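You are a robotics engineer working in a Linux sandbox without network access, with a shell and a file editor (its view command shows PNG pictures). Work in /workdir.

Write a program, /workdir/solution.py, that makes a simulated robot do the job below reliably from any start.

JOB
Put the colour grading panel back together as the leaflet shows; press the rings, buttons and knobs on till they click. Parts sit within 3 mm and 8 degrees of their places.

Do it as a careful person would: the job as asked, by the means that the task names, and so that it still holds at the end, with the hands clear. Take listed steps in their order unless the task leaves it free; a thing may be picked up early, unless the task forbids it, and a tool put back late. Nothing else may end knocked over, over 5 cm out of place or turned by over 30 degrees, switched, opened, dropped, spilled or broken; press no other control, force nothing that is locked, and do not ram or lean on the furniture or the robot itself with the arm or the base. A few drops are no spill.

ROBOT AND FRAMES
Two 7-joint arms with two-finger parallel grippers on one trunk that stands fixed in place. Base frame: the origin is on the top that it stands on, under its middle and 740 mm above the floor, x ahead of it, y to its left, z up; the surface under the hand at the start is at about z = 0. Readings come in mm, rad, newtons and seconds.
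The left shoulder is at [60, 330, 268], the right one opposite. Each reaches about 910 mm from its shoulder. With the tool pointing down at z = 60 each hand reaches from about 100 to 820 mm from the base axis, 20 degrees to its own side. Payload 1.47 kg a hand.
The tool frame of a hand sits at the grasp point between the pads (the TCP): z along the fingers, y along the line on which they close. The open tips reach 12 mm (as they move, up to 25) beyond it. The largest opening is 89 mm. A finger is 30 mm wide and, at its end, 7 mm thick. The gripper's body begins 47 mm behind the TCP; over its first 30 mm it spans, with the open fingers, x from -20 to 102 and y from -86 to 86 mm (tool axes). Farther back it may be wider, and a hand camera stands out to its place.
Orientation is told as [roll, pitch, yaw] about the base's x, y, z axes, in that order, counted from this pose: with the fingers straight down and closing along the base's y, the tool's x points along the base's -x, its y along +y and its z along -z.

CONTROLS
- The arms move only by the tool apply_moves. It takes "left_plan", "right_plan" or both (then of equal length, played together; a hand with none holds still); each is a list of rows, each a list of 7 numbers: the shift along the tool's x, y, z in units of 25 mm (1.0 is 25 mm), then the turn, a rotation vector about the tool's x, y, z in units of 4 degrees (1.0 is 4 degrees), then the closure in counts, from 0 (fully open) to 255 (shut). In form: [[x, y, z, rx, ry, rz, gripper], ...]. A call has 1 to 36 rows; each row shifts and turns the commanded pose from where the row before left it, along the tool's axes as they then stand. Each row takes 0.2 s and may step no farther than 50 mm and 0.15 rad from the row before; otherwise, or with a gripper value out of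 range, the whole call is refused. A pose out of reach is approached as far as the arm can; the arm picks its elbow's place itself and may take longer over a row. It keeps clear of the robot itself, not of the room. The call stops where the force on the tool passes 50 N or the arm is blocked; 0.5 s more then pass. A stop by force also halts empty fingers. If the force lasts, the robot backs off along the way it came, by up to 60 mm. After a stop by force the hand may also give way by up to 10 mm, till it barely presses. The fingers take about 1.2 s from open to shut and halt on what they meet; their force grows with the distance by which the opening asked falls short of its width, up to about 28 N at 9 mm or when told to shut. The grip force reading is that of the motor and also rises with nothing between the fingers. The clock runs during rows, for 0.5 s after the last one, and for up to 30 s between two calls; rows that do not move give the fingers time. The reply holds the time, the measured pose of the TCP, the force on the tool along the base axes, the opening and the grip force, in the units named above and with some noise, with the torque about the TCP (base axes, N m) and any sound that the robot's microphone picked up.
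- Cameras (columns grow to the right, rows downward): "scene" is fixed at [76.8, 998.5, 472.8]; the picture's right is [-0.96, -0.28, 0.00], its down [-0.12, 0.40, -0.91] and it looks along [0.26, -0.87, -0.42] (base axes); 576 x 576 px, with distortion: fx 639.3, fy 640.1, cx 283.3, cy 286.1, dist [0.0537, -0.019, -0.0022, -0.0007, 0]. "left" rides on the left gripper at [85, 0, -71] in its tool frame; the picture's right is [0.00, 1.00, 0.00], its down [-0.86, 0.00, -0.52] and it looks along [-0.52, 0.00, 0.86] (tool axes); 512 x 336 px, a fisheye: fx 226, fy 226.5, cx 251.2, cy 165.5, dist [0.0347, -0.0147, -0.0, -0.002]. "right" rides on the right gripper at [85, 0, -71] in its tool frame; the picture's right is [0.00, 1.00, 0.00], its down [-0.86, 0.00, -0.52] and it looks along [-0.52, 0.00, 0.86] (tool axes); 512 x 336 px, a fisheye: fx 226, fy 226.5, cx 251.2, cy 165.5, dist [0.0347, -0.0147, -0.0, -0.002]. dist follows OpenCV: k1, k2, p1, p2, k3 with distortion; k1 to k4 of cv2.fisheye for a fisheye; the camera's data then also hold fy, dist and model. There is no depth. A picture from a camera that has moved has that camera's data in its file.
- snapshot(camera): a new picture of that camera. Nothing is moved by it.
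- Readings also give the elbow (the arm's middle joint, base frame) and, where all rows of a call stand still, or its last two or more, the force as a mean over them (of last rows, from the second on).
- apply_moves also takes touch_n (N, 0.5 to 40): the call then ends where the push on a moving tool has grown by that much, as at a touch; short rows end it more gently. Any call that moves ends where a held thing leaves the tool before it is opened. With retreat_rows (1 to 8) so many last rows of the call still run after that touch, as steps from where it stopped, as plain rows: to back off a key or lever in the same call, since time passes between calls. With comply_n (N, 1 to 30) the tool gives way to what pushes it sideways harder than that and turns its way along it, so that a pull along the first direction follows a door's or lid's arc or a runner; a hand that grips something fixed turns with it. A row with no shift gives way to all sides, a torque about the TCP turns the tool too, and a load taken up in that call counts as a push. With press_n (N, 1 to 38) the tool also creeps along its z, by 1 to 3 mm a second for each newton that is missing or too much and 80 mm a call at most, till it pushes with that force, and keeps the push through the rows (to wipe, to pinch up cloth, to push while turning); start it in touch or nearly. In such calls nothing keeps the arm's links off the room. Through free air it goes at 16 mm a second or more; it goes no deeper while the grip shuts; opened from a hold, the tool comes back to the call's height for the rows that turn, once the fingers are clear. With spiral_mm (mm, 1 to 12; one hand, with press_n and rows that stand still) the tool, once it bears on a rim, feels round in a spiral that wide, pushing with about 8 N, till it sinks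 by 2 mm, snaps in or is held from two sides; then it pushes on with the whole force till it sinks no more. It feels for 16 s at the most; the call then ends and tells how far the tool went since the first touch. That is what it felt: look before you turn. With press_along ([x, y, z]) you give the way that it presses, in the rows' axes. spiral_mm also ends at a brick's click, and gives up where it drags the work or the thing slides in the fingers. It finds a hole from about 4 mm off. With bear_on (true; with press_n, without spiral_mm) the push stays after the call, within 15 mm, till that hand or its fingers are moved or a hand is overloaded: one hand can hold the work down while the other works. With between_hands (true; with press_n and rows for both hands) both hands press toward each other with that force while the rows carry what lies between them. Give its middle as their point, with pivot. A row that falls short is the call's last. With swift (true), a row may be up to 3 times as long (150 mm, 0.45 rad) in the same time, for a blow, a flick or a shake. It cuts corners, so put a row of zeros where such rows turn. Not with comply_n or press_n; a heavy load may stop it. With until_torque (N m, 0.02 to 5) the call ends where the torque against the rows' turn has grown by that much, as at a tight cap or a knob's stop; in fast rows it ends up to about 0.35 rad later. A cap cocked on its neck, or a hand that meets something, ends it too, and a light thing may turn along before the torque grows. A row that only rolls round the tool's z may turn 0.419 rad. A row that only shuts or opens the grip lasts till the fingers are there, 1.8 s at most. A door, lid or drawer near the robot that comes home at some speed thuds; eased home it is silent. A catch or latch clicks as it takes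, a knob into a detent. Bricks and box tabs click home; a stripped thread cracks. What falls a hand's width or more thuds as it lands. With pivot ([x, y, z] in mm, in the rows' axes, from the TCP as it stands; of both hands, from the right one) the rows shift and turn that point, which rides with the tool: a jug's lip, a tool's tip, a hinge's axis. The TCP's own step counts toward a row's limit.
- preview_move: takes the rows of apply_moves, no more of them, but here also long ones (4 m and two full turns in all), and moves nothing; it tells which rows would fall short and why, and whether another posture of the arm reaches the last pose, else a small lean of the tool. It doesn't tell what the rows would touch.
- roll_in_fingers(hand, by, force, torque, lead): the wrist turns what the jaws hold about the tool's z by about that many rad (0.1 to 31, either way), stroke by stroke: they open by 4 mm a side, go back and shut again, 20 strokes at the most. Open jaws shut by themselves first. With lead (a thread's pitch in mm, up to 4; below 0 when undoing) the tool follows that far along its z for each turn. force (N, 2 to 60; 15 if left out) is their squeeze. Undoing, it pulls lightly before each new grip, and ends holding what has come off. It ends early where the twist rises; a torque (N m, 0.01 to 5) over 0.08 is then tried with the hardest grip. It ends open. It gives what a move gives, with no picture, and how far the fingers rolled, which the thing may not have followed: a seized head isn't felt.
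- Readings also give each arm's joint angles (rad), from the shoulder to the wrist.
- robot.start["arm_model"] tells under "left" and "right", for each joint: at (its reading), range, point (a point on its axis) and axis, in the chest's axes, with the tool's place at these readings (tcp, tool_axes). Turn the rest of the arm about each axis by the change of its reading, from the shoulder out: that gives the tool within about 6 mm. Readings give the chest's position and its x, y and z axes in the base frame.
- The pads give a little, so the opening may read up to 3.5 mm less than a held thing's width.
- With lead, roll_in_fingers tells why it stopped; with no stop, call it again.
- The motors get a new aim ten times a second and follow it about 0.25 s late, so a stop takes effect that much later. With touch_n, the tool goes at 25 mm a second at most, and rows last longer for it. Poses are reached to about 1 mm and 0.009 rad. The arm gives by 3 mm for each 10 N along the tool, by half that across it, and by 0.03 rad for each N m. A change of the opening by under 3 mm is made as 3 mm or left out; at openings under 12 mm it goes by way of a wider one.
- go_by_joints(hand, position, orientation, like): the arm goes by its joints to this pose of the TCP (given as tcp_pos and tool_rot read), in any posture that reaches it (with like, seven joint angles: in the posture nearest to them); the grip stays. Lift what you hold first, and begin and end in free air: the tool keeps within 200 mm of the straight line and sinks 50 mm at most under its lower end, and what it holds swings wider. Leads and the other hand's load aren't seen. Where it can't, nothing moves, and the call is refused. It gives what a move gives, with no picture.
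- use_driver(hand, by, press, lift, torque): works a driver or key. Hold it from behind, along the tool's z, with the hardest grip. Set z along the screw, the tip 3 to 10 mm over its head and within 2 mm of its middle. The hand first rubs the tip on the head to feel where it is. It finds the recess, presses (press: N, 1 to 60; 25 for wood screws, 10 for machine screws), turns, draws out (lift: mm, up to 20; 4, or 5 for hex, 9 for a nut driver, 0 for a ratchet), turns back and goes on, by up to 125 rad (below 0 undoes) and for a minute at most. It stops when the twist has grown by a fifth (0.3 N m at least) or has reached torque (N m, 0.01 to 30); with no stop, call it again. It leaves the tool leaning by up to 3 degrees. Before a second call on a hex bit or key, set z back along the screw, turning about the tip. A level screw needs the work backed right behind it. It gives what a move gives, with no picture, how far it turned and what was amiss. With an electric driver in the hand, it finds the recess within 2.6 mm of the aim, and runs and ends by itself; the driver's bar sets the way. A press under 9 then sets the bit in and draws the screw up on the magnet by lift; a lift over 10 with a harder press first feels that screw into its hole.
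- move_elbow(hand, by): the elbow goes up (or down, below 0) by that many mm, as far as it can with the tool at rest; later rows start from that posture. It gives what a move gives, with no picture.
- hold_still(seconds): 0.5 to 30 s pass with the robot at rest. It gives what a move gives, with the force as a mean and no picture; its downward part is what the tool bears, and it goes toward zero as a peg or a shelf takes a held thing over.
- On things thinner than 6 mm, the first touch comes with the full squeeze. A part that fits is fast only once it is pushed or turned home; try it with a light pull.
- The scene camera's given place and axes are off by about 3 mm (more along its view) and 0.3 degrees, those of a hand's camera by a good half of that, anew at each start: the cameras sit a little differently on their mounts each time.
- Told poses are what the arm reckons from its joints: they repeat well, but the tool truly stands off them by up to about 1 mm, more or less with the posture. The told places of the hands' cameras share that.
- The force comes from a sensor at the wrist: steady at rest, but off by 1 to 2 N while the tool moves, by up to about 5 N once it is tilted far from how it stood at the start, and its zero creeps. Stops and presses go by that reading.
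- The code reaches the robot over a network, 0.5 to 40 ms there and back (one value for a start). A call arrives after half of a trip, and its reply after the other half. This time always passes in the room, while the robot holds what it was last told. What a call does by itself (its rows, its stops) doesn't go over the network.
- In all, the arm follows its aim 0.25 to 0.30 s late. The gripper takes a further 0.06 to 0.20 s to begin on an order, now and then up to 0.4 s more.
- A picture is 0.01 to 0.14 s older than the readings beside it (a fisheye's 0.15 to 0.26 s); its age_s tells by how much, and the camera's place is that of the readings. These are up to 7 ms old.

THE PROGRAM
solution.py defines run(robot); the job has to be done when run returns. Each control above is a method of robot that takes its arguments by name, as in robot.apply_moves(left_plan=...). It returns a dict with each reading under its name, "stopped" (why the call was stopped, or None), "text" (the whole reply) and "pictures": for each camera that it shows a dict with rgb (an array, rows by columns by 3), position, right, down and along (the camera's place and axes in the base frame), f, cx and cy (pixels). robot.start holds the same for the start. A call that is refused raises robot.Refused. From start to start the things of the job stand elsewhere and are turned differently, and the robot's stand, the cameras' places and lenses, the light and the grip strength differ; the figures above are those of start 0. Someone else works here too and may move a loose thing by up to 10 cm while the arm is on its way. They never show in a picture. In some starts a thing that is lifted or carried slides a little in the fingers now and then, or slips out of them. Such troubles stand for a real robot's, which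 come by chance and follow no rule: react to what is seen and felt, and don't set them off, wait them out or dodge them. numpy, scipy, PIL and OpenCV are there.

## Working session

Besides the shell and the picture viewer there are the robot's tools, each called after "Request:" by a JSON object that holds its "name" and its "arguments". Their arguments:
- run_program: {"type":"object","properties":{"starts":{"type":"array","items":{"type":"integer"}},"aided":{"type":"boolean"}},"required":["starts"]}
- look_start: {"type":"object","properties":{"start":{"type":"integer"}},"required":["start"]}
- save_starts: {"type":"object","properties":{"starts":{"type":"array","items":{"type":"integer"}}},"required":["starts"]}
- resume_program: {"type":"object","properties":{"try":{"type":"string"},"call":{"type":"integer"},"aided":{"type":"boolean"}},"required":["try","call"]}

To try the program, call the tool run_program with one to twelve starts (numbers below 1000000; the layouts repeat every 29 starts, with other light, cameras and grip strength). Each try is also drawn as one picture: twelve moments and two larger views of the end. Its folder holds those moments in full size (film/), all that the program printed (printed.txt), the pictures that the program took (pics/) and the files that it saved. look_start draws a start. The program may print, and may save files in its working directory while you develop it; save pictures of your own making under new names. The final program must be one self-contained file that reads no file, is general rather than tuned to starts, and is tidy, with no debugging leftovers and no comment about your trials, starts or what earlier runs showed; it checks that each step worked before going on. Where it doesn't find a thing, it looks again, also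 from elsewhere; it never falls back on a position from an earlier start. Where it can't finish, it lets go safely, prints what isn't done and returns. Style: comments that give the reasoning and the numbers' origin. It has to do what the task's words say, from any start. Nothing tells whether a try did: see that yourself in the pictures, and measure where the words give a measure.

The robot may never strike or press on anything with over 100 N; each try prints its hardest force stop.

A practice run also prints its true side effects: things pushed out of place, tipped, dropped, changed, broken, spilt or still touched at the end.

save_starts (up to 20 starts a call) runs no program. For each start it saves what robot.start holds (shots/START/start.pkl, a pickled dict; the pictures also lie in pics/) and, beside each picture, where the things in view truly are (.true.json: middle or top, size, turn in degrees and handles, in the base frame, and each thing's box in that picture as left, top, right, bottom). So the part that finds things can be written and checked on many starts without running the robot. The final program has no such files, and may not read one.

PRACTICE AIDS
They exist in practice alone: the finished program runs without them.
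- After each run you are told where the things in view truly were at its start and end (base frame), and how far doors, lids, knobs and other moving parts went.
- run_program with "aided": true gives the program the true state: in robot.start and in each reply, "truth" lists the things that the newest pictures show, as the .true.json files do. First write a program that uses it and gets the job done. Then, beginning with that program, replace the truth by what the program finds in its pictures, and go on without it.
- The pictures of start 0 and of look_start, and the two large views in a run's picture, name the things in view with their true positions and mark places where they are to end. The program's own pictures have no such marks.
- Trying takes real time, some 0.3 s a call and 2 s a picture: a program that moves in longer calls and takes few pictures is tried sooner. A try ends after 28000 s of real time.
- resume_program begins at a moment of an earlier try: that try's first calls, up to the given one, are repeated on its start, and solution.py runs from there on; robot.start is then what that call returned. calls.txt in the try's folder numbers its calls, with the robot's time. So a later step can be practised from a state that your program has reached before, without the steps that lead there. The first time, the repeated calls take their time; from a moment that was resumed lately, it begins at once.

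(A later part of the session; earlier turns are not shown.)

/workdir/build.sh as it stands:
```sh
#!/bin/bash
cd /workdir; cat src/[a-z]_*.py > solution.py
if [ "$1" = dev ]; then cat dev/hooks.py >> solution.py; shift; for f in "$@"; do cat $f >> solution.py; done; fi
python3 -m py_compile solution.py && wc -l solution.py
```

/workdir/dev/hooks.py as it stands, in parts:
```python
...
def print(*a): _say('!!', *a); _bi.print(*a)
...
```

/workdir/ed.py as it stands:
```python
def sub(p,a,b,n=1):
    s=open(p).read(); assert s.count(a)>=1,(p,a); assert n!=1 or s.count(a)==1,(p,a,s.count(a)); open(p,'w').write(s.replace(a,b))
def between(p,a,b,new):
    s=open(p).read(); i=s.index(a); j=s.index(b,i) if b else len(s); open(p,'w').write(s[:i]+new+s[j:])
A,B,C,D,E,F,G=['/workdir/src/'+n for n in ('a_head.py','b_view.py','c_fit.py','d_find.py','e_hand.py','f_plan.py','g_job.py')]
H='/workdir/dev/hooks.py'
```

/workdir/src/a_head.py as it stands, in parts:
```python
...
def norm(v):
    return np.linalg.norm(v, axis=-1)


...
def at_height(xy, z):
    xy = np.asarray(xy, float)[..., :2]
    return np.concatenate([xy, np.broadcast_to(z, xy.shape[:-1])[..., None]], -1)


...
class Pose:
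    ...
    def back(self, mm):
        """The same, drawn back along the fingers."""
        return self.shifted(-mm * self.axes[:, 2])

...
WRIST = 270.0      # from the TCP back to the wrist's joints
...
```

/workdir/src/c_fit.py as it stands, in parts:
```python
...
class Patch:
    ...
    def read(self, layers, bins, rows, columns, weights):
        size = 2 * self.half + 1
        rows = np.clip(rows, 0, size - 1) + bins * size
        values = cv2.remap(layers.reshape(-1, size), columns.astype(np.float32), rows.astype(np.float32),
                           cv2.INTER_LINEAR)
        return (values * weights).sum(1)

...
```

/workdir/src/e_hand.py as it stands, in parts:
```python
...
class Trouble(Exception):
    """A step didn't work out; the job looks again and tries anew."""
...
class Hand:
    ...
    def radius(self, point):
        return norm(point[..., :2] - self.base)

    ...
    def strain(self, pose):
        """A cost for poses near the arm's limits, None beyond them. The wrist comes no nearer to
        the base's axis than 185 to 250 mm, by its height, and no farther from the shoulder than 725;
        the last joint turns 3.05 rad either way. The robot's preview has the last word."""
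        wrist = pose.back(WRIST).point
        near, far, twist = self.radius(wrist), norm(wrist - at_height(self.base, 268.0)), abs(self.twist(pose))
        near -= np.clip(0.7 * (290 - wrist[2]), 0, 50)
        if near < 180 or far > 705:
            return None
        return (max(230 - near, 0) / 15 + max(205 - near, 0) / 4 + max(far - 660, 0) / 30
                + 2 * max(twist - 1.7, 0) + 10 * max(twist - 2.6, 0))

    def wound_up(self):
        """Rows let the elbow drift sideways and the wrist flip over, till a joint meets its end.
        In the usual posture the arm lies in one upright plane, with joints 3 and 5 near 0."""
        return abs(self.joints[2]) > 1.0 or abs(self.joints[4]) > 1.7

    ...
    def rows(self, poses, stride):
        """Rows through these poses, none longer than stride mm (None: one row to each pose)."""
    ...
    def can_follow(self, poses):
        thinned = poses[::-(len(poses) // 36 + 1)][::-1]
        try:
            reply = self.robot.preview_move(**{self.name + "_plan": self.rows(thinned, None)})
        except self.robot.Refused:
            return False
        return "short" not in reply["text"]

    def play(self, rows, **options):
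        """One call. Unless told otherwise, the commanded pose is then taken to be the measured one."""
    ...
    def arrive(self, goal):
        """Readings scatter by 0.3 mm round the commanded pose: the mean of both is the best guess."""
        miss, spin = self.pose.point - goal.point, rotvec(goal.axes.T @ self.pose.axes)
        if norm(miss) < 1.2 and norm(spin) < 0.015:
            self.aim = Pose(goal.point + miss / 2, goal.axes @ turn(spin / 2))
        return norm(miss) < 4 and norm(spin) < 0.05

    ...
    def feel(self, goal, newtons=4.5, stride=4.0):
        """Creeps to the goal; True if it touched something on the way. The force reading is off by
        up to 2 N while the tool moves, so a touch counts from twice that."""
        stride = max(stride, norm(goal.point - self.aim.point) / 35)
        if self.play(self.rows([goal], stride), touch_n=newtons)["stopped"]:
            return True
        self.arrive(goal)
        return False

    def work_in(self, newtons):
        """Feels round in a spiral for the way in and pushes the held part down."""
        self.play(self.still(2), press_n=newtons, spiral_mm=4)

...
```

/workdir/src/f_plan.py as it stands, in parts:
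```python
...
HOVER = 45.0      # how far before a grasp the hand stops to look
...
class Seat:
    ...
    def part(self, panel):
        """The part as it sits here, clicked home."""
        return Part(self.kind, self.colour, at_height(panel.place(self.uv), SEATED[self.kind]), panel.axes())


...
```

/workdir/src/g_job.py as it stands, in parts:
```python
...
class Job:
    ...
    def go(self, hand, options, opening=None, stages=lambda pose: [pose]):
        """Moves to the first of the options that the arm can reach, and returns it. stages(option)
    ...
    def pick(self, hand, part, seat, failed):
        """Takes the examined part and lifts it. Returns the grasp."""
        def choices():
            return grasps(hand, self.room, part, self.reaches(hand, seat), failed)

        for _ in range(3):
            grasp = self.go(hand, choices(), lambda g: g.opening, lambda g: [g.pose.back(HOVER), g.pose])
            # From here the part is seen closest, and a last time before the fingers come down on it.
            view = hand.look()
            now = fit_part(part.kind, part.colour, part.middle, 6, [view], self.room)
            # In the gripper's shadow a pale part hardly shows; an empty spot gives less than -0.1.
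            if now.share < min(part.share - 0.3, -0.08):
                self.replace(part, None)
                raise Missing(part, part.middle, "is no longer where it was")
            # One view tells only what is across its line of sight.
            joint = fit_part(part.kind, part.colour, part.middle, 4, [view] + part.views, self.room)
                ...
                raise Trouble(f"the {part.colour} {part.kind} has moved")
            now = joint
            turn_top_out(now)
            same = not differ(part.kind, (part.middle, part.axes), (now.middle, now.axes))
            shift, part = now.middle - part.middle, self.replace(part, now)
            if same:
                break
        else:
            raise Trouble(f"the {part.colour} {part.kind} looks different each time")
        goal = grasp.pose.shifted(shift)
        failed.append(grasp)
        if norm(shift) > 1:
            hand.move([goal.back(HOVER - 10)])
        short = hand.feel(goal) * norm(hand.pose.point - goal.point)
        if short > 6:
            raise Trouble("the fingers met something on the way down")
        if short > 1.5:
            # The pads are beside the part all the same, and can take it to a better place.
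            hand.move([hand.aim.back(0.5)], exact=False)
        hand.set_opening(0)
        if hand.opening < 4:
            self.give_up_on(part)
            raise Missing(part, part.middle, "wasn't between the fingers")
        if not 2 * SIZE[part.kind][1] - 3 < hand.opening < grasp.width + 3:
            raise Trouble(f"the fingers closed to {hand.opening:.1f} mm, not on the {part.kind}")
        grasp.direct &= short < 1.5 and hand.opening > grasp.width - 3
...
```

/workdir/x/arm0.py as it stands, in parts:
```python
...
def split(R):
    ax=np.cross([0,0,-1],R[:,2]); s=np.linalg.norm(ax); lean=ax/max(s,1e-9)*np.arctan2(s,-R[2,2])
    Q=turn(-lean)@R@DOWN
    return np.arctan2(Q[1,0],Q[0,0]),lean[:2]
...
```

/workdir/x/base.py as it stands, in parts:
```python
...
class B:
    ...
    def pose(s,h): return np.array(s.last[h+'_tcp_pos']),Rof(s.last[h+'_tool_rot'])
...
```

```bash
cd /workdir && python3 - <<'E'
exec(open('ed.py').read())
between(E,'''        """A cost for poses near the arm's limits''','    def wound_up','''        """A cost for poses near the arm's limits, None beyond them. The wrist comes no nearer to the
        base's axis than 185 to 250 mm, by its height, and stays 195 to 725 mm from the shoulder (210 with
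        the elbow turned inward); the last joint turns 3.05 rad either way. The preview has the last word."""
        wrist = pose.back(WRIST).point
        near, far, twist = self.radius(wrist), norm(wrist - at_height(self.base, 268.0)), abs(self.twist(pose))
        near -= np.clip(0.7 * (290 - wrist[2]), 0, 50)
        if near < 180 or far > 705:
            return None
        return (max(230 - near, 0) / 15 + max(205 - near, 0) / 4 + max(215 - far, 0) + max(far - 660, 0) / 30
                + 2 * max(twist - 1.7, 0) + 10 * max(twist - 2.6, 0))

''')
sub(G,'''        for _ in range(3):
            grasp = self.go(hand, choices(), lambda g: g.opening, lambda g: [g.pose.back(HOVER), g.pose])
''','''        for _ in range(4):
            grasp = self.go(hand, choices(), lambda g: g.opening, lambda g: [g.pose.back(HOVER), g.pose])
            # The way here may have left the elbow elsewhere than its preview had it.
            if not hand.can_follow([grasp.pose]):
                continue
''')
sub(G,'''raise Trouble(f"the {part.colour} {part.kind} looks different each time")''','''raise Trouble(f"no grasp of the {part.colour} {part.kind} bears a second look")''')
sub(G,'''        short = hand.feel(goal) * norm(hand.pose.point - goal.point)
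        if short > 6:
            raise Trouble("the fingers met something on the way down")
''','''        hand.feel(goal)
        short = norm(hand.pose.point - goal.point)
        if short > 6:
            raise Trouble("the fingers didn't get down beside the part")
''')
E
grep -h "'touch_n': 4.5}.*None" runs/018_*/log.txt | wc -l
python3 - <<'E'
import re,glob,numpy as np
# miss between the grasp goal and the reading after an untouched descent
d=[]
for f in glob.glob('/workdir/runs/018_*/log.txt'):
    L=open(f).read().split('\n')
    for i,l in enumerate(L):
        m=re.search(r"'touch_n': 4.5\} \[(.*?)\].*None$",l)
        if m and 'pick' in L[i+1]:
            g=re.search(r"<grasp <\[(.*?)\]",L[i+1]); 
            if g: d.append(np.array(m[1].split(','),float)-np.array(g[1].split(),float))
d=np.array(d); n=np.linalg.norm(d,axis=1); print(len(d),d.std(0),np.percentile(n,[50,90,99,100]))
E
```

```text
258
243 [0.46279338 0.42842333 0.569191  ] [0.78740079 1.22145682 1.61554944 1.8493242 ]
```

```bash
cd /workdir && python3 - <<'E'
exec(open('ed.py').read())
sub(G,'''        hand.feel(goal)
        short = norm(hand.pose.point - goal.point)
''','''        short = hand.feel(goal) * norm(hand.pose.point - goal.point)
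''')
between(E,'''        """Creeps to the goal;''','    def work_in','''        """Creeps to the goal; True if it touched something or fell short. The force reading is off by
        up to 2 N while the tool moves, so a touch counts from twice that."""
        stride = max(stride, norm(goal.point - self.aim.point) / 35)
        return bool(self.play(self.rows([goal], stride), touch_n=newtons)["stopped"]) or not self.arrive(goal)

''')
E
./build.sh dev; cat dev/x3.py | head -50
```

```text
2312 solution.py
def experiment(robot):
    job=Job(robot); out=[]
    for h in (job.right,job.left):
        job.park(job.other(h)); job.park(h)
        p=Pose(np.array([300,-200.,150]),attitude(np.pi)); p.axes=attitude(h.outward(p))
        h.move(h.sweep(h.aim,p),exact=False)
        for pt in ([47,-231,6],[91,-371,9],[183,-334,6]):
          if h is job.left and pt[0]==91: continue
          for az in np.radians(np.arange(-90,121,15)):
            for pitch in (-27,-20,20,30,40,50,60):
                for yaw in (az,az+np.pi):
                    ax=pitched(yaw,np.radians(pitch))
                    if -ax[:2,2]@level(az)[:2]<0: continue
                    pose=Pose(np.array(pt)-ax[:,2]*22,ax)
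                    if job.right.radius(pose.back(WRIST).point)<175: continue
                    if job.right.radius(pose.place(gripper_points(32))).min()<42: continue
                    hov=pose.back(HOVER); top=hov.shifted(UP*max(110-hov.point[2],0))
                    poses=h.sweep(h.aim,top)+[hov,pose]; poses=poses[::-(len(poses)//36+1)][::-1]
                    t=robot.r.preview_move(**{h.name+'_plan':h.rows(poses,None)})['text']
                    out.append((h.name,pt,round(np.degrees(az)),pitch,len(poses),t))
    _pk.dump(out,open('prev.pkl','wb'))
```

Request:
{"name": "run_program", "arguments": {"starts": [25,27,28,34,41,29,31,32,35,36,37,38], "aided": true}}

```text
start 25: the program ran to its end; ended at 772 s after 512 calls; force stops 0; side effects: none; picture: runs/020_start25/film.png
truly, at the start (base frame, mm): grading panel middle [411.0, 83.0, 33.0], turned -90.0 degrees; teal trackball middle [211.0, 245.0, 32.0], turned 63.0 degrees; white trackball middle [445.0, 345.0, 33.0], turned -90.0 degrees; orange trackball middle [236.0, 328.0, 32.0], turned -137.0 degrees; trackball ring middle [270.0, 435.0, 17.0], turned -90.0 degrees; trackball ring middle [360.0, 345.0, 17.0], turned -90.0 degrees; trackball ring middle [420.0, 428.0, 17.0], turned -170.0 degrees; silver panel knob middle [438.0, -236.0, 19.0], turned -164.0 degrees; silver panel knob middle [514.0, -254.0, 19.0], turned -11.0 degrees; red panel knob middle [543.0, -172.0, 10.0], turned 91.0 degrees; green panel knob middle [313.0, -300.0, 19.0], turned 132.0 degrees; blue panel knob middle [461.0, -146.0, 19.0], turned 125.0 degrees; silver panel knob middle [521.0, -291.0, 19.0], turned 99.0 degrees; white panel button middle [204.0, -279.0, 16.0], turned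 69.0 degrees; yellow panel button middle [247.0, -212.0, 16.0], turned -40.0 degrees; red panel button middle [193.0, -240.0, 16.0], turned 106.0 degrees
truly, at the end (base frame, mm): grading panel middle [411.0, 82.0, 33.0], turned -91.0 degrees; teal trackball middle [366.0, 198.0, 42.0], turned 48.0 degrees; white trackball middle [364.0, 83.0, 42.0], turned -70.0 degrees; orange trackball middle [364.0, -32.0, 42.0], turned -177.0 degrees; trackball ring middle [364.0, -32.0, 51.0], turned -170.0 degrees; trackball ring middle [366.0, 198.0, 51.0], turned -152.0 degrees; trackball ring middle [365.0, 83.0, 51.0], turned 150.0 degrees; silver panel knob middle [484.0, 222.0, 53.0], turned -171.0 degrees; silver panel knob middle [484.0, 166.0, 53.0], turned -171.0 degrees; red panel knob middle [483.0, 110.0, 53.0], turned 14.0 degrees; green panel knob middle [482.0, 54.0, 53.0], turned 172.0 degrees; blue panel knob middle [482.0, -2.0, 53.0], turned -35.0 degrees; silver panel knob middle [481.0, -58.0, 53.0], turned 162.0 degrees; white panel button middle [432.0, -30.0, 51.0], turned 90.0 degrees; yellow panel button middle [433.0, 138.0, 51.0], turned -1.0 degrees; red panel button middle [433.0, 82.0, 51.0], turned 0.0 degrees
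The panel is put together.
clock 772 calls 512 pics 96 real 1384 cpu 46

start 27: the program ran to its end; ended at 657 s after 434 calls; force stops 0; side effects: none; picture: runs/020_start27/film.png
truly, at the start (base frame, mm): grading panel middle [340.0, 200.0, 33.0], turned -90.0 degrees; teal trackball middle [225.0, 433.0, 32.0], turned 105.0 degrees; white trackball middle [445.0, 445.0, 33.0], turned -90.0 degrees; orange trackball middle [195.0, 308.0, 32.0], turned -95.0 degrees; trackball ring middle [270.0, 535.0, 17.0], turned -90.0 degrees; trackball ring middle [360.0, 445.0, 17.0], turned -90.0 degrees; trackball ring middle [454.0, 547.0, 17.0], turned -162.0 degrees; silver panel knob middle [367.0, -174.0, 19.0], turned 148.0 degrees; silver panel knob middle [491.0, -116.0, 19.0], turned 140.0 degrees; red panel knob middle [330.0, -6.0, 19.0], turned 159.0 degrees; green panel knob middle [178.0, -57.0, 9.0], turned 83.0 degrees; blue panel knob middle [445.0, -23.0, 19.0], turned -127.0 degrees; silver panel knob middle [523.0, -76.0, 19.0], turned -164.0 degrees; white panel button middle [72.0, -105.0, 6.0], turned 142.0 degrees; yellow panel button middle [161.0, -218.0, 6.0], turned 109.0 degrees; red panel button middle [292.0, -149.0, 16.0], turned 61.0 degrees
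truly, at the end (base frame, mm): grading panel middle [339.0, 199.0, 33.0], turned -90.0 degrees; teal trackball middle [293.0, 315.0, 42.0], turned 55.0 degrees; white trackball middle [294.0, 200.0, 42.0], turned -70.0 degrees; orange trackball middle [294.0, 85.0, 42.0], turned -117.0 degrees; trackball ring middle [293.0, 199.0, 51.0], turned -90.0 degrees; trackball ring middle [293.0, 314.0, 51.0], turned -150.0 degrees; trackball ring middle [293.0, 84.0, 51.0], turned 178.0 degrees; silver panel knob middle [411.0, 283.0, 53.0], turned -151.0 degrees; silver panel knob middle [411.0, 339.0, 53.0], turned 81.0 degrees; red panel knob middle [411.0, 227.0, 53.0], turned -161.0 degrees; green panel knob middle [411.0, 171.0, 53.0], turned -117.0 degrees; blue panel knob middle [411.0, 115.0, 53.0], turned -87.0 degrees; silver panel knob middle [411.0, 59.0, 53.0], turned -104.0 degrees; white panel button middle [361.0, 87.0, 51.0], turned 90.0 degrees; yellow panel button middle [361.0, 255.0, 51.0], turned 90.0 degrees; red panel button middle [361.0, 199.0, 51.0], turned 90.0 degrees
yellow button: the yellow button is no longer where it was
The panel is put together.
clock 658 calls 434 pics 89 real 1244 cpu 43

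start 28: the program ran to its end; ended at 683 s after 458 calls; force stops 0; side effects: none; picture: runs/020_start28/film.png
truly, at the start (base frame, mm): grading panel middle [340.0, 100.0, 33.0], turned -90.0 degrees; teal trackball middle [360.0, 435.0, 33.0], turned -90.0 degrees; white trackball middle [445.0, 345.0, 33.0], turned -90.0 degrees; orange trackball middle [197.0, 303.0, 32.0], turned -73.0 degrees; trackball ring middle [270.0, 435.0, 17.0], turned -90.0 degrees; trackball ring middle [360.0, 345.0, 17.0], turned -90.0 degrees; trackball ring middle [450.0, 435.0, 17.0], turned -90.0 degrees; silver panel knob middle [388.0, -252.0, 19.0], turned -37.0 degrees; silver panel knob middle [475.0, -315.0, 19.0], turned -151.0 degrees; red panel knob middle [522.0, -140.0, 19.0], turned -102.0 degrees; green panel knob middle [210.0, -197.0, 19.0], turned -99.0 degrees; blue panel knob middle [419.0, -292.0, 19.0], turned 78.0 degrees; silver panel knob middle [354.0, -314.0, 19.0], turned 75.0 degrees; white panel button middle [214.0, -263.0, 16.0], turned 89.0 degrees; yellow panel button middle [256.0, -366.0, 6.0], turned 139.0 degrees; red panel button middle [103.0, -218.0, 6.0], turned -22.0 degrees
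truly, at the end (base frame, mm): grading panel middle [339.0, 99.0, 33.0], turned -91.0 degrees; teal trackball middle [294.0, 215.0, 42.0], turned -150.0 degrees; white trackball middle [293.0, 99.0, 42.0], turned -70.0 degrees; orange trackball middle [292.0, -16.0, 42.0], turned -97.0 degrees; trackball ring middle [292.0, -16.0, 51.0], turned -30.0 degrees; trackball ring middle [294.0, 214.0, 51.0], turned -131.0 degrees; trackball ring middle [293.0, 99.0, 51.0], turned -151.0 degrees; silver panel knob middle [412.0, 238.0, 53.0], turned 119.0 degrees; silver panel knob middle [410.0, -42.0, 53.0], turned -91.0 degrees; red panel knob middle [411.0, 126.0, 53.0], turned -63.0 degrees; green panel knob middle [411.0, 70.0, 53.0], turned -98.0 degrees; blue panel knob middle [410.0, 14.0, 53.0], turned 118.0 degrees; silver panel knob middle [412.0, 182.0, 53.0], turned 134.0 degrees; white panel button middle [362.0, 210.0, 51.0], turned -1.0 degrees; yellow panel button middle [362.0, 154.0, 51.0], turned 180.0 degrees; red panel button middle [361.0, 98.0, 51.0], turned 0.0 degrees
The panel is put together.
clock 683 calls 458 pics 89 real 1362 cpu 40

start 34: the program ran to its end; ended at 688 s after 448 calls; force stops 0; side effects: none; picture: runs/020_start34/film.png
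truly, at the start (base frame, mm): grading panel middle [339.0, 40.0, 33.0], turned -15.0 degrees; teal trackball middle [360.0, 335.0, 33.0], turned -90.0 degrees; white trackball middle [445.0, 245.0, 33.0], turned -90.0 degrees; orange trackball middle [275.0, 245.0, 33.0], turned -90.0 degrees; trackball ring middle [270.0, 335.0, 17.0], turned -90.0 degrees; trackball ring middle [360.0, 245.0, 17.0], turned -90.0 degrees; trackball ring middle [450.0, 335.0, 17.0], turned -90.0 degrees; silver panel knob middle [473.0, -324.0, 19.0], turned -20.0 degrees; silver panel knob middle [341.0, -336.0, 19.0], turned 117.0 degrees; red panel knob middle [348.0, -294.0, 19.0], turned -140.0 degrees; green panel knob middle [276.0, -349.0, 19.0], turned -168.0 degrees; blue panel knob middle [501.0, -248.0, 19.0], turned 146.0 degrees; silver panel knob middle [437.0, -387.0, 19.0], turned 11.0 degrees; white panel button middle [223.0, -330.0, 16.0], turned 175.0 degrees; yellow panel button middle [116.0, -451.0, 6.0], turned -83.0 degrees; red panel button middle [237.0, -258.0, 16.0], turned 15.0 degrees
truly, at the end (base frame, mm): grading panel middle [337.0, 36.0, 33.0], turned -15.0 degrees; teal trackball middle [213.0, 21.0, 42.0], turned -122.0 degrees; white trackball middle [324.0, -8.0, 42.0], turned -107.0 degrees; orange trackball middle [435.0, -38.0, 42.0], turned 53.0 degrees; trackball ring middle [213.0, 22.0, 51.0], turned -173.0 degrees; trackball ring middle [324.0, -9.0, 51.0], turned -110.0 degrees; trackball ring middle [435.0, -39.0, 51.0], turned -111.0 degrees; silver panel knob middle [220.0, 142.0, 53.0], turned -140.0 degrees; silver panel knob middle [490.0, 69.0, 53.0], turned 118.0 degrees; red panel knob middle [328.0, 113.0, 53.0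], turned -121.0 degrees; green panel knob middle [382.0, 98.0, 53.0], turned -169.0 degrees; blue panel knob middle [436.0, 83.0, 53.0], turned 166.0 degrees; silver panel knob middle [274.0, 127.0, 53.0], turned 30.0 degrees; white panel button middle [234.0, 86.0, 51.0], turned 165.0 degrees; yellow panel button middle [288.0, 72.0, 51.0], turned -15.0 degrees; red panel button middle [342.0, 57.0, 51.0], turned 75.0 degrees
The panel is put together.
clock 688 calls 448 pics 87 real 1414 cpu 38

start 41: the program ran to its end; ended at 660 s after 440 calls; force stops 0; side effects: none; picture: runs/020_start41/film.png
truly, at the start (base frame, mm): grading panel middle [353.0, 86.0, 33.0], turned -87.0 degrees; teal trackball middle [360.0, 435.0, 33.0], turned -90.0 degrees; white trackball middle [445.0, 345.0, 33.0], turned -90.0 degrees; orange trackball middle [190.0, 230.0, 32.0], turned -2.0 degrees; trackball ring middle [281.0, 447.0, 17.0], turned 49.0 degrees; trackball ring middle [360.0, 345.0, 17.0], turned -90.0 degrees; trackball ring middle [450.0, 435.0, 17.0], turned -90.0 degrees; silver panel knob middle [527.0, -235.0, 19.0], turned -18.0 degrees; silver panel knob middle [373.0, -120.0, 19.0], turned 38.0 degrees; red panel knob middle [395.0, -174.0, 19.0], turned 56.0 degrees; green panel knob middle [307.0, -283.0, 19.0], turned -33.0 degrees; blue panel knob middle [378.0, -262.0, 19.0], turned 44.0 degrees; silver panel knob middle [512.0, -298.0, 19.0], turned -28.0 degrees; white panel button middle [250.0, -307.0, 16.0], turned 127.0 degrees; yellow panel button middle [281.0, -143.0, 16.0], turned 38.0 degrees; red panel button middle [199.0, -269.0, 16.0], turned 72.0 degrees
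truly, at the end (base frame, mm): grading panel middle [351.0, 86.0, 33.0], turned -88.0 degrees; teal trackball middle [300.0, 200.0, 42.0], turned -150.0 degrees; white trackball middle [306.0, 84.0, 42.0], turned -71.0 degrees; orange trackball middle [311.0, -30.0, 42.0], turned 33.0 degrees; trackball ring middle [310.0, -31.0, 51.0], turned 109.0 degrees; trackball ring middle [301.0, 199.0, 51.0], turned -131.0 degrees; trackball ring middle [306.0, 84.0, 51.0], turned -150.0 degrees; silver panel knob middle [420.0, 173.0, 53.0], turned 42.0 degrees; silver panel knob middle [429.0, -51.0, 53.0], turned 79.0 degrees; red panel knob middle [422.0, 117.0, 53.0], turned 96.0 degrees; green panel knob middle [425.0, 61.0, 53.0], turned 8.0 degrees; blue panel knob middle [427.0, 5.0, 53.0], turned 83.0 degrees; silver panel knob middle [418.0, 229.0, 53.0], turned 172.0 degrees; white panel button middle [369.0, 199.0, 51.0], turned -177.0 degrees; yellow panel button middle [371.0, 143.0, 51.0], turned 92.0 degrees; red panel button middle [373.0, 87.0, 51.0], turned 2.0 degrees
white button: the white button has moved
white button: the white button is no longer where it was
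The panel is put together.
clock 660 calls 440 pics 87 real 1292 cpu 43

start 29: the program ran to its end; ended at 759 s after 498 calls; force stops 0; side effects: none; picture: runs/020_start29/film.png
truly, at the start (base frame, mm): grading panel middle [340.0, 200.0, 33.0], turned -90.0 degrees; teal trackball middle [190.0, 347.0, 32.0], turned -168.0 degrees; white trackball middle [445.0, 445.0, 33.0], turned -90.0 degrees; orange trackball middle [196.0, 252.0, 32.0], turned 94.0 degrees; trackball ring middle [285.0, 518.0, 17.0], turned 96.0 degrees; trackball ring middle [360.0, 445.0, 17.0], turned -90.0 degrees; trackball ring middle [450.0, 535.0, 17.0], turned -90.0 degrees; silver panel knob middle [387.0, -156.0, 19.0], turned -28.0 degrees; silver panel knob middle [523.0, -129.0, 19.0], turned -106.0 degrees; red panel knob middle [540.0, -91.0, 10.0], turned 87.0 degrees; green panel knob middle [167.0, -15.0, 10.0], turned 87.0 degrees; blue panel knob middle [378.0, -99.0, 19.0], turned 26.0 degrees; silver panel knob middle [394.0, -202.0, 19.0], turned -29.0 degrees; white panel button middle [219.0, -53.0, 16.0], turned 98.0 degrees; yellow panel button middle [274.0, -32.0, 16.0], turned 8.0 degrees; red panel button middle [138.0, -194.0, 6.0], turned -82.0 degrees
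truly, at the end (base frame, mm): grading panel middle [339.0, 196.0, 33.0], turned -91.0 degrees; teal trackball middle [294.0, 312.0, 42.0], turned -176.0 degrees; white trackball middle [293.0, 197.0, 42.0], turned -115.0 degrees; orange trackball middle [292.0, 82.0, 42.0], turned 111.0 degrees; trackball ring middle [291.0, 82.0, 51.0], turned 114.0 degrees; trackball ring middle [294.0, 312.0, 51.0], turned -111.0 degrees; trackball ring middle [293.0, 197.0, 51.0], turned -151.0 degrees; silver panel knob middle [412.0, 335.0, 53.0], turned -69.0 degrees; silver panel knob middle [409.0, 55.0, 53.0], turned -66.0 degrees; red panel knob middle [411.0, 223.0, 53.0], turned 17.0 degrees; green panel knob middle [410.0, 167.0, 53.0], turned 57.0 degrees; blue panel knob middle [409.0, 111.0, 53.0], turned 45.0 degrees; silver panel knob middle [412.0, 279.0, 53.0], turned -29.0 degrees; white panel button middle [362.0, 308.0, 51.0], turned 179.0 degrees; yellow panel button middle [361.0, 252.0, 51.0], turned 89.0 degrees; red panel button middle [361.0, 196.0, 51.0], turned -91.0 degrees
The panel is put together.
clock 759 calls 498 pics 97 real 1418 cpu 50

start 31: the program ran to its end; ended at 663 s after 454 calls; force stops 0; side effects: none; picture: runs/020_start31/film.png
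truly, at the start (base frame, mm): grading panel middle [340.0, 0.0, 33.0], turned -90.0 degrees; teal trackball middle [360.0, 335.0, 33.0], turned -90.0 degrees; white trackball middle [445.0, 245.0, 33.0], turned -90.0 degrees; orange trackball middle [223.0, 222.0, 32.0], turned -21.0 degrees; trackball ring middle [270.0, 335.0, 17.0], turned -90.0 degrees; trackball ring middle [360.0, 245.0, 17.0], turned -90.0 degrees; trackball ring middle [462.0, 345.0, 17.0], turned -73.0 degrees; silver panel knob middle [447.0, -372.0, 19.0], turned -163.0 degrees; silver panel knob middle [483.0, -263.0, 19.0], turned 33.0 degrees; red panel knob middle [357.0, -232.0, 19.0], turned -164.0 degrees; green panel knob middle [231.0, -356.0, 19.0], turned 88.0 degrees; blue panel knob middle [491.0, -330.0, 19.0], turned 127.0 degrees; silver panel knob middle [402.0, -343.0, 19.0], turned 79.0 degrees; white panel button middle [184.0, -427.0, 11.0], turned -106.0 degrees; yellow panel button middle [245.0, -223.0, 16.0], turned -118.0 degrees; red panel button middle [305.0, -454.0, 6.0], turned -147.0 degrees
truly, at the end (base frame, mm): grading panel middle [338.0, -4.0, 33.0], turned -91.0 degrees; teal trackball middle [295.0, 111.0, 42.0], turned -153.0 degrees; white trackball middle [293.0, -2.0, 42.0], turned -90.0 degrees; orange trackball middle [291.0, -118.0, 42.0], turned -5.0 degrees; trackball ring middle [292.0, -3.0, 51.0], turned -171.0 degrees; trackball ring middle [294.0, 112.0, 51.0], turned -131.0 degrees; trackball ring middle [291.0, -118.0, 51.0], turned -136.0 degrees; silver panel knob middle [411.0, 79.0, 53.0], turned -84.0 degrees; silver panel knob middle [412.0, 135.0, 53.0], turned -148.0 degrees; red panel knob middle [411.0, 23.0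, 53.0], turned -125.0 degrees; green panel knob middle [410.0, -33.0, 53.0], turned 157.0 degrees; blue panel knob middle [409.0, -89.0, 53.0], turned -73.0 degrees; silver panel knob middle [408.0, -145.0, 53.0], turned 138.0 degrees; white panel button middle [359.0, -116.0, 51.0], turned -1.0 degrees; yellow panel button middle [361.0, 52.0, 51.0], turned -91.0 degrees; red panel button middle [360.0, -4.0, 51.0], turned -91.0 degrees
blue knob: the blue knob is no longer where it was
The panel is put together.
clock 663 calls 454 pics 90 real 1271 cpu 42

start 32: the program ran to its end; ended at 760 s after 513 calls; force stops 0; side effects: none; picture: runs/020_start32/film.png
truly, at the start (base frame, mm): grading panel middle [403.0, 89.0, 33.0], turned 101.0 degrees; teal trackball middle [360.0, 435.0, 33.0], turned -90.0 degrees; white trackball middle [445.0, 345.0, 33.0], turned -90.0 degrees; trackball ring middle [284.0, 428.0, 17.0], turned -49.0 degrees; trackball ring middle [360.0, 345.0, 17.0], turned -90.0 degrees; trackball ring middle [435.0, 445.0, 17.0], turned 102.0 degrees; silver panel knob middle [435.0, -187.0, 19.0], turned 167.0 degrees; silver panel knob middle [492.0, -311.0, 19.0], turned -38.0 degrees; red panel knob middle [416.0, -291.0, 19.0], turned 35.0 degrees; green panel knob middle [248.0, -287.0, 19.0], turned -14.0 degrees; blue panel knob middle [410.0, -135.0, 19.0], turned 150.0 degrees; silver panel knob middle [473.0, -247.0, 19.0], turned 2.0 degrees; white panel button middle [218.0, -209.0, 16.0], turned 138.0 degrees; yellow panel button middle [193.0, -268.0, 16.0], turned 8.0 degrees; red panel button middle [308.0, -309.0, 16.0], turned -29.0 degrees; white panel button middle [312.0, -132.0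, 16.0], turned -178.0 degrees
truly, at the end (base frame, mm): grading panel middle [402.0, 87.0, 33.0], turned 101.0 degrees; teal trackball middle [469.0, -17.0, 42.0], turned -147.0 degrees; white trackball middle [447.0, 96.0, 42.0], turned -130.0 degrees; orange trackball middle [426.0, 209.0, 42.0], turned 150.0 degrees; trackball ring middle [426.0, 209.0, 51.0], turned -90.0 degrees; trackball ring middle [447.0, 96.0, 51.0], turned -130.0 degrees; trackball ring middle [469.0, -17.0, 51.0], turned -55.0 degrees; silver panel knob middle [305.0, 211.0, 53.0], turned 147.0 degrees; silver panel knob middle [358.0, -64.0, 53.0], turned 43.0 degrees; red panel knob middle [337.0, 46.0, 53.0], turned 94.0 degrees; green panel knob middle [326.0, 101.0, 53.0], turned 36.0 degrees; blue panel knob middle [316.0, 156.0, 53.0], turned 170.0 degrees; silver panel knob middle [347.0, -9.0, 53.0], turned 64.0 degrees; white panel button middle [402.0, -27.0, 51.0], turned -172.0 degrees; yellow panel button middle [391.0, 28.0, 51.0], turned 102.0 degrees; red panel button middle [381.0, 83.0, 51.0], turned 11.0 degrees
silver ring: the silver ring has slipped out of the fingers
white button: the white button has slipped out of the fingers
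green knob: the green knob has slipped out of the fingers
The panel is put together.
clock 760 calls 513 pics 100 real 1438 cpu 51

start 35: the program ran to its end; ended at 691 s after 468 calls; force stops 0; side effects: none; picture: runs/020_start35/film.png
truly, at the start (base frame, mm): grading panel middle [340.0, 100.0, 33.0], turned -90.0 degrees; teal trackball middle [360.0, 435.0, 33.0], turned -90.0 degrees; white trackball middle [445.0, 345.0, 33.0], turned -90.0 degrees; orange trackball middle [191.0, 173.0, 32.0], turned -28.0 degrees; trackball ring middle [270.0, 435.0, 17.0], turned -90.0 degrees; trackball ring middle [360.0, 345.0, 17.0], turned -90.0 degrees; trackball ring middle [450.0, 435.0, 17.0], turned -90.0 degrees; silver panel knob middle [398.0, -152.0, 19.0], turned -17.0 degrees; silver panel knob middle [545.0, -234.0, 10.0], turned 90.0 degrees; red panel knob middle [480.0, -262.0, 19.0], turned 114.0 degrees; green panel knob middle [200.0, -160.0, 19.0], turned 2.0 degrees; blue panel knob middle [507.0, -142.0, 19.0], turned 51.0 degrees; silver panel knob middle [471.0, -199.0, 19.0], turned -20.0 degrees; white panel button middle [267.0, -162.0, 16.0], turned 175.0 degrees; yellow panel button middle [303.0, -123.0, 16.0], turned -8.0 degrees; red panel button middle [236.0, -294.0, 16.0], turned 132.0 degrees
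truly, at the end (base frame, mm): grading panel middle [339.0, 98.0, 33.0], turned -90.0 degrees; teal trackball middle [294.0, 214.0, 42.0], turned -128.0 degrees; white trackball middle [294.0, 99.0, 42.0], turned -131.0 degrees; orange trackball middle [293.0, -17.0, 42.0], turned 67.0 degrees; trackball ring middle [293.0, -16.0, 51.0], turned -31.0 degrees; trackball ring middle [294.0, 214.0, 51.0], turned -130.0 degrees; trackball ring middle [293.0, 99.0, 51.0], turned -151.0 degrees; silver panel knob middle [412.0, 182.0, 53.0], turned 23.0 degrees; silver panel knob middle [410.0, -42.0, 53.0], turned -103.0 degrees; red panel knob middle [412.0, 126.0, 53.0], turned 173.0 degrees; green panel knob middle [411.0, 70.0, 53.0], turned 2.0 degrees; blue panel knob middle [411.0, 14.0, 53.0], turned 111.0 degrees; silver panel knob middle [413.0, 238.0, 53.0], turned 141.0 degrees; white panel button middle [362.0, 210.0, 51.0], turned 180.0 degrees; yellow panel button middle [362.0, 154.0, 51.0], turned 0.0 degrees; red panel button middle [361.0, 98.0, 51.0], turned 180.0 degrees
red button: the red button has slipped out of the fingers
The panel is put together.
clock 690 calls 468 pics 92 real 1300 cpu 44

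start 36: the program ran to its end; ended at 759 s after 523 calls; force stops 0; side effects: none; picture: runs/020_start36/film.png
truly, at the start (base frame, mm): grading panel middle [340.0, 50.0, 33.0], turned -90.0 degrees; teal trackball middle [192.0, 191.0, 32.0], turned -79.0 degrees; white trackball middle [445.0, 295.0, 33.0], turned -90.0 degrees; orange trackball middle [275.0, 295.0, 33.0], turned -90.0 degrees; trackball ring middle [311.0, 381.0, 17.0], turned -84.0 degrees; trackball ring middle [360.0, 295.0, 17.0], turned -90.0 degrees; trackball ring middle [450.0, 385.0, 17.0], turned -90.0 degrees; silver panel knob middle [542.0, -254.0, 13.0], turned 170.0 degrees; silver panel knob middle [360.0, -187.0, 19.0], turned -136.0 degrees; red panel knob middle [489.0, -395.0, 10.0], turned -177.0 degrees; green panel knob middle [256.0, -266.0, 19.0], turned -124.0 degrees; blue panel knob middle [399.0, -397.0, 10.0], turned -179.0 degrees; silver panel knob middle [407.0, -202.0, 19.0], turned -46.0 degrees; white panel button middle [298.0, -151.0, 16.0], turned -143.0 degrees; yellow panel button middle [201.0, -266.0, 16.0], turned 88.0 degrees; red panel button middle [286.0, -362.0, 16.0], turned 50.0 degrees
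truly, at the end (base frame, mm): grading panel middle [339.0, 48.0, 33.0], turned -91.0 degrees; teal trackball middle [294.0, 162.0, 42.0], turned -106.0 degrees; white trackball middle [293.0, 49.0, 42.0], turned -143.0 degrees; orange trackball middle [291.0, -68.0, 42.0], turned -14.0 degrees; trackball ring middle [293.0, 48.0, 51.0], turned -85.0 degrees; trackball ring middle [294.0, 163.0, 51.0], turned -152.0 degrees; trackball ring middle [292.0, -67.0, 51.0], turned -151.0 degrees; silver panel knob middle [409.0, -93.0, 53.0], turned 47.0 degrees; silver panel knob middle [412.0, 187.0, 53.0], turned 44.0 degrees; red panel knob middle [411.0, 75.0, 53.0], turned 159.0 degrees; green panel knob middle [411.0, 19.0, 53.0], turned 96.0 degrees; blue panel knob middle [410.0, -37.0, 53.0], turned 133.0 degrees; silver panel knob middle [412.0, 131.0, 53.0], turned -6.0 degrees; white panel button middle [362.0, 159.0, 51.0], turned 89.0 degrees; yellow panel button middle [361.0, 103.0, 51.0], turned 90.0 degrees; red panel button middle [361.0, 47.0, 51.0], turned 90.0 degrees
silver knob: the silver knob has moved
The panel is put together.
clock 759 calls 523 pics 98 real 1500 cpu 44

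start 37: the program ran to its end; ended at 847 s after 560 calls; force stops 0; side effects: none; picture: runs/020_start37/film.png
truly, at the start (base frame, mm): grading panel middle [340.0, 100.0, 33.0], turned -90.0 degrees; teal trackball middle [360.0, 435.0, 33.0], turned -90.0 degrees; white trackball middle [445.0, 345.0, 33.0], turned -90.0 degrees; orange trackball middle [275.0, 345.0, 33.0], turned -90.0 degrees; trackball ring middle [270.0, 435.0, 17.0], turned -90.0 degrees; trackball ring middle [360.0, 345.0, 17.0], turned -90.0 degrees; trackball ring middle [450.0, 435.0, 17.0], turned -90.0 degrees; silver panel knob middle [424.0, -131.0, 19.0], turned 55.0 degrees; silver panel knob middle [350.0, -150.0, 19.0], turned -155.0 degrees; red panel knob middle [365.0, -277.0, 19.0], turned 88.0 degrees; green panel knob middle [204.0, -282.0, 19.0], turned -130.0 degrees; blue panel knob middle [495.0, -241.0, 19.0], turned 175.0 degrees; silver panel knob middle [463.0, -317.0, 19.0], turned -36.0 degrees; white panel button middle [183.0, -209.0, 12.0], turned 60.0 degrees; yellow panel button middle [234.0, -196.0, 16.0], turned 23.0 degrees; red panel button middle [235.0, -344.0, 6.0], turned -88.0 degrees
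truly, at the end (base frame, mm): grading panel middle [340.0, 99.0, 33.0], turned -90.0 degrees; teal trackball middle [294.0, 214.0, 42.0], turned -151.0 degrees; white trackball middle [293.0, 99.0, 42.0], turned -70.0 degrees; orange trackball middle [292.0, -17.0, 42.0], turned -71.0 degrees; trackball ring middle [294.0, 214.0, 51.0], turned -84.0 degrees; trackball ring middle [294.0, 99.0, 51.0], turned -70.0 degrees; trackball ring middle [293.0, -16.0, 51.0], turned -72.0 degrees; silver panel knob middle [412.0, 182.0, 53.0], turned 74.0 degrees; silver panel knob middle [412.0, 238.0, 53.0], turned -17.0 degrees; red panel knob middle [412.0, 126.0, 53.0], turned 167.0 degrees; green panel knob middle [411.0, 70.0, 53.0], turned -62.0 degrees; blue panel knob middle [411.0, 14.0, 53.0], turned -145.0 degrees; silver panel knob middle [411.0, -42.0, 53.0], turned 24.0 degrees; white panel button middle [362.0, 210.0, 51.0], turned 0.0 degrees; yellow panel button middle [362.0, 154.0, 51.0], turned 90.0 degrees; red panel button middle [362.0, 98.0, 51.0], turned 180.0 degrees
silver ring: the silver ring has slipped out of the fingers
silver ring: the silver ring has moved
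silver ring: the silver ring is no longer where it was
The panel is put together.
clock 847 calls 560 pics 107 real 1512 cpu 73

start 38: the program ran to its end; ended at 688 s after 466 calls; force stops 0; side effects: none; picture: runs/020_start38/film.png
truly, at the start (base frame, mm): grading panel middle [359.0, 152.0, 33.0], turned 97.0 degrees; teal trackball middle [234.0, 484.0, 32.0], turned 56.0 degrees; white trackball middle [396.0, 392.0, 33.0], turned -91.0 degrees; orange trackball middle [171.0, 252.0, 32.0], turned 63.0 degrees; trackball ring middle [126.0, 168.0, 14.0], turned -90.0 degrees; trackball ring middle [311.0, 393.0, 17.0], turned -91.0 degrees; trackball ring middle [403.0, 482.0, 17.0], turned -91.0 degrees; silver panel knob middle [440.0, -175.0, 19.0], turned -90.0 degrees; silver panel knob middle [377.0, -140.0, 19.0], turned -84.0 degrees; red panel knob middle [284.0, -214.0, 19.0], turned -92.0 degrees; green panel knob middle [162.0, -205.0, 19.0], turned 166.0 degrees; blue panel knob middle [392.0, -262.0, 19.0], turned -112.0 degrees; silver panel knob middle [314.0, -151.0, 19.0], turned 23.0 degrees; white panel button middle [158.0, -98.0, 16.0], turned 164.0 degrees; yellow panel button middle [234.0, -146.0, 16.0], turned -40.0 degrees; red panel button middle [136.0, -54.0, 16.0], turned -79.0 degrees
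truly, at the end (base frame, mm): grading panel middle [358.0, 150.0, 33.0], turned 97.0 degrees; teal trackball middle [416.0, 41.0, 42.0], turned -43.0 degrees; white trackball middle [404.0, 156.0, 42.0], turned -131.0 degrees; orange trackball middle [391.0, 271.0, 42.0], turned 38.0 degrees; trackball ring middle [391.0, 270.0, 51.0], turned -129.0 degrees; trackball ring middle [417.0, 41.0, 51.0], turned 168.0 degrees; trackball ring middle [404.0, 156.0, 51.0], turned -151.0 degrees; silver panel knob middle [303.0, 3.0, 53.0], turned -30.0 degrees; silver panel knob middle [296.0, 59.0, 53.0], turned -44.0 degrees; red panel knob middle [290.0, 114.0, 53.0], turned -31.0 degrees; green panel knob middle [283.0, 170.0, 53.0], turned 145.0 degrees; blue panel knob middle [277.0, 226.0, 53.0], turned -33.0 degrees; silver panel knob middle [271.0, 281.0, 53.0], turned -18.0 degrees; white panel button middle [324.0, 259.0, 51.0], turned -173.0 degrees; yellow panel button middle [343.0, 92.0, 51.0], turned -83.0 degrees; red panel button middle [336.0, 148.0, 51.0], turned -83.0 degrees
The panel is put together.
clock 688 calls 466 pics 91 real 1412 cpu 41
```

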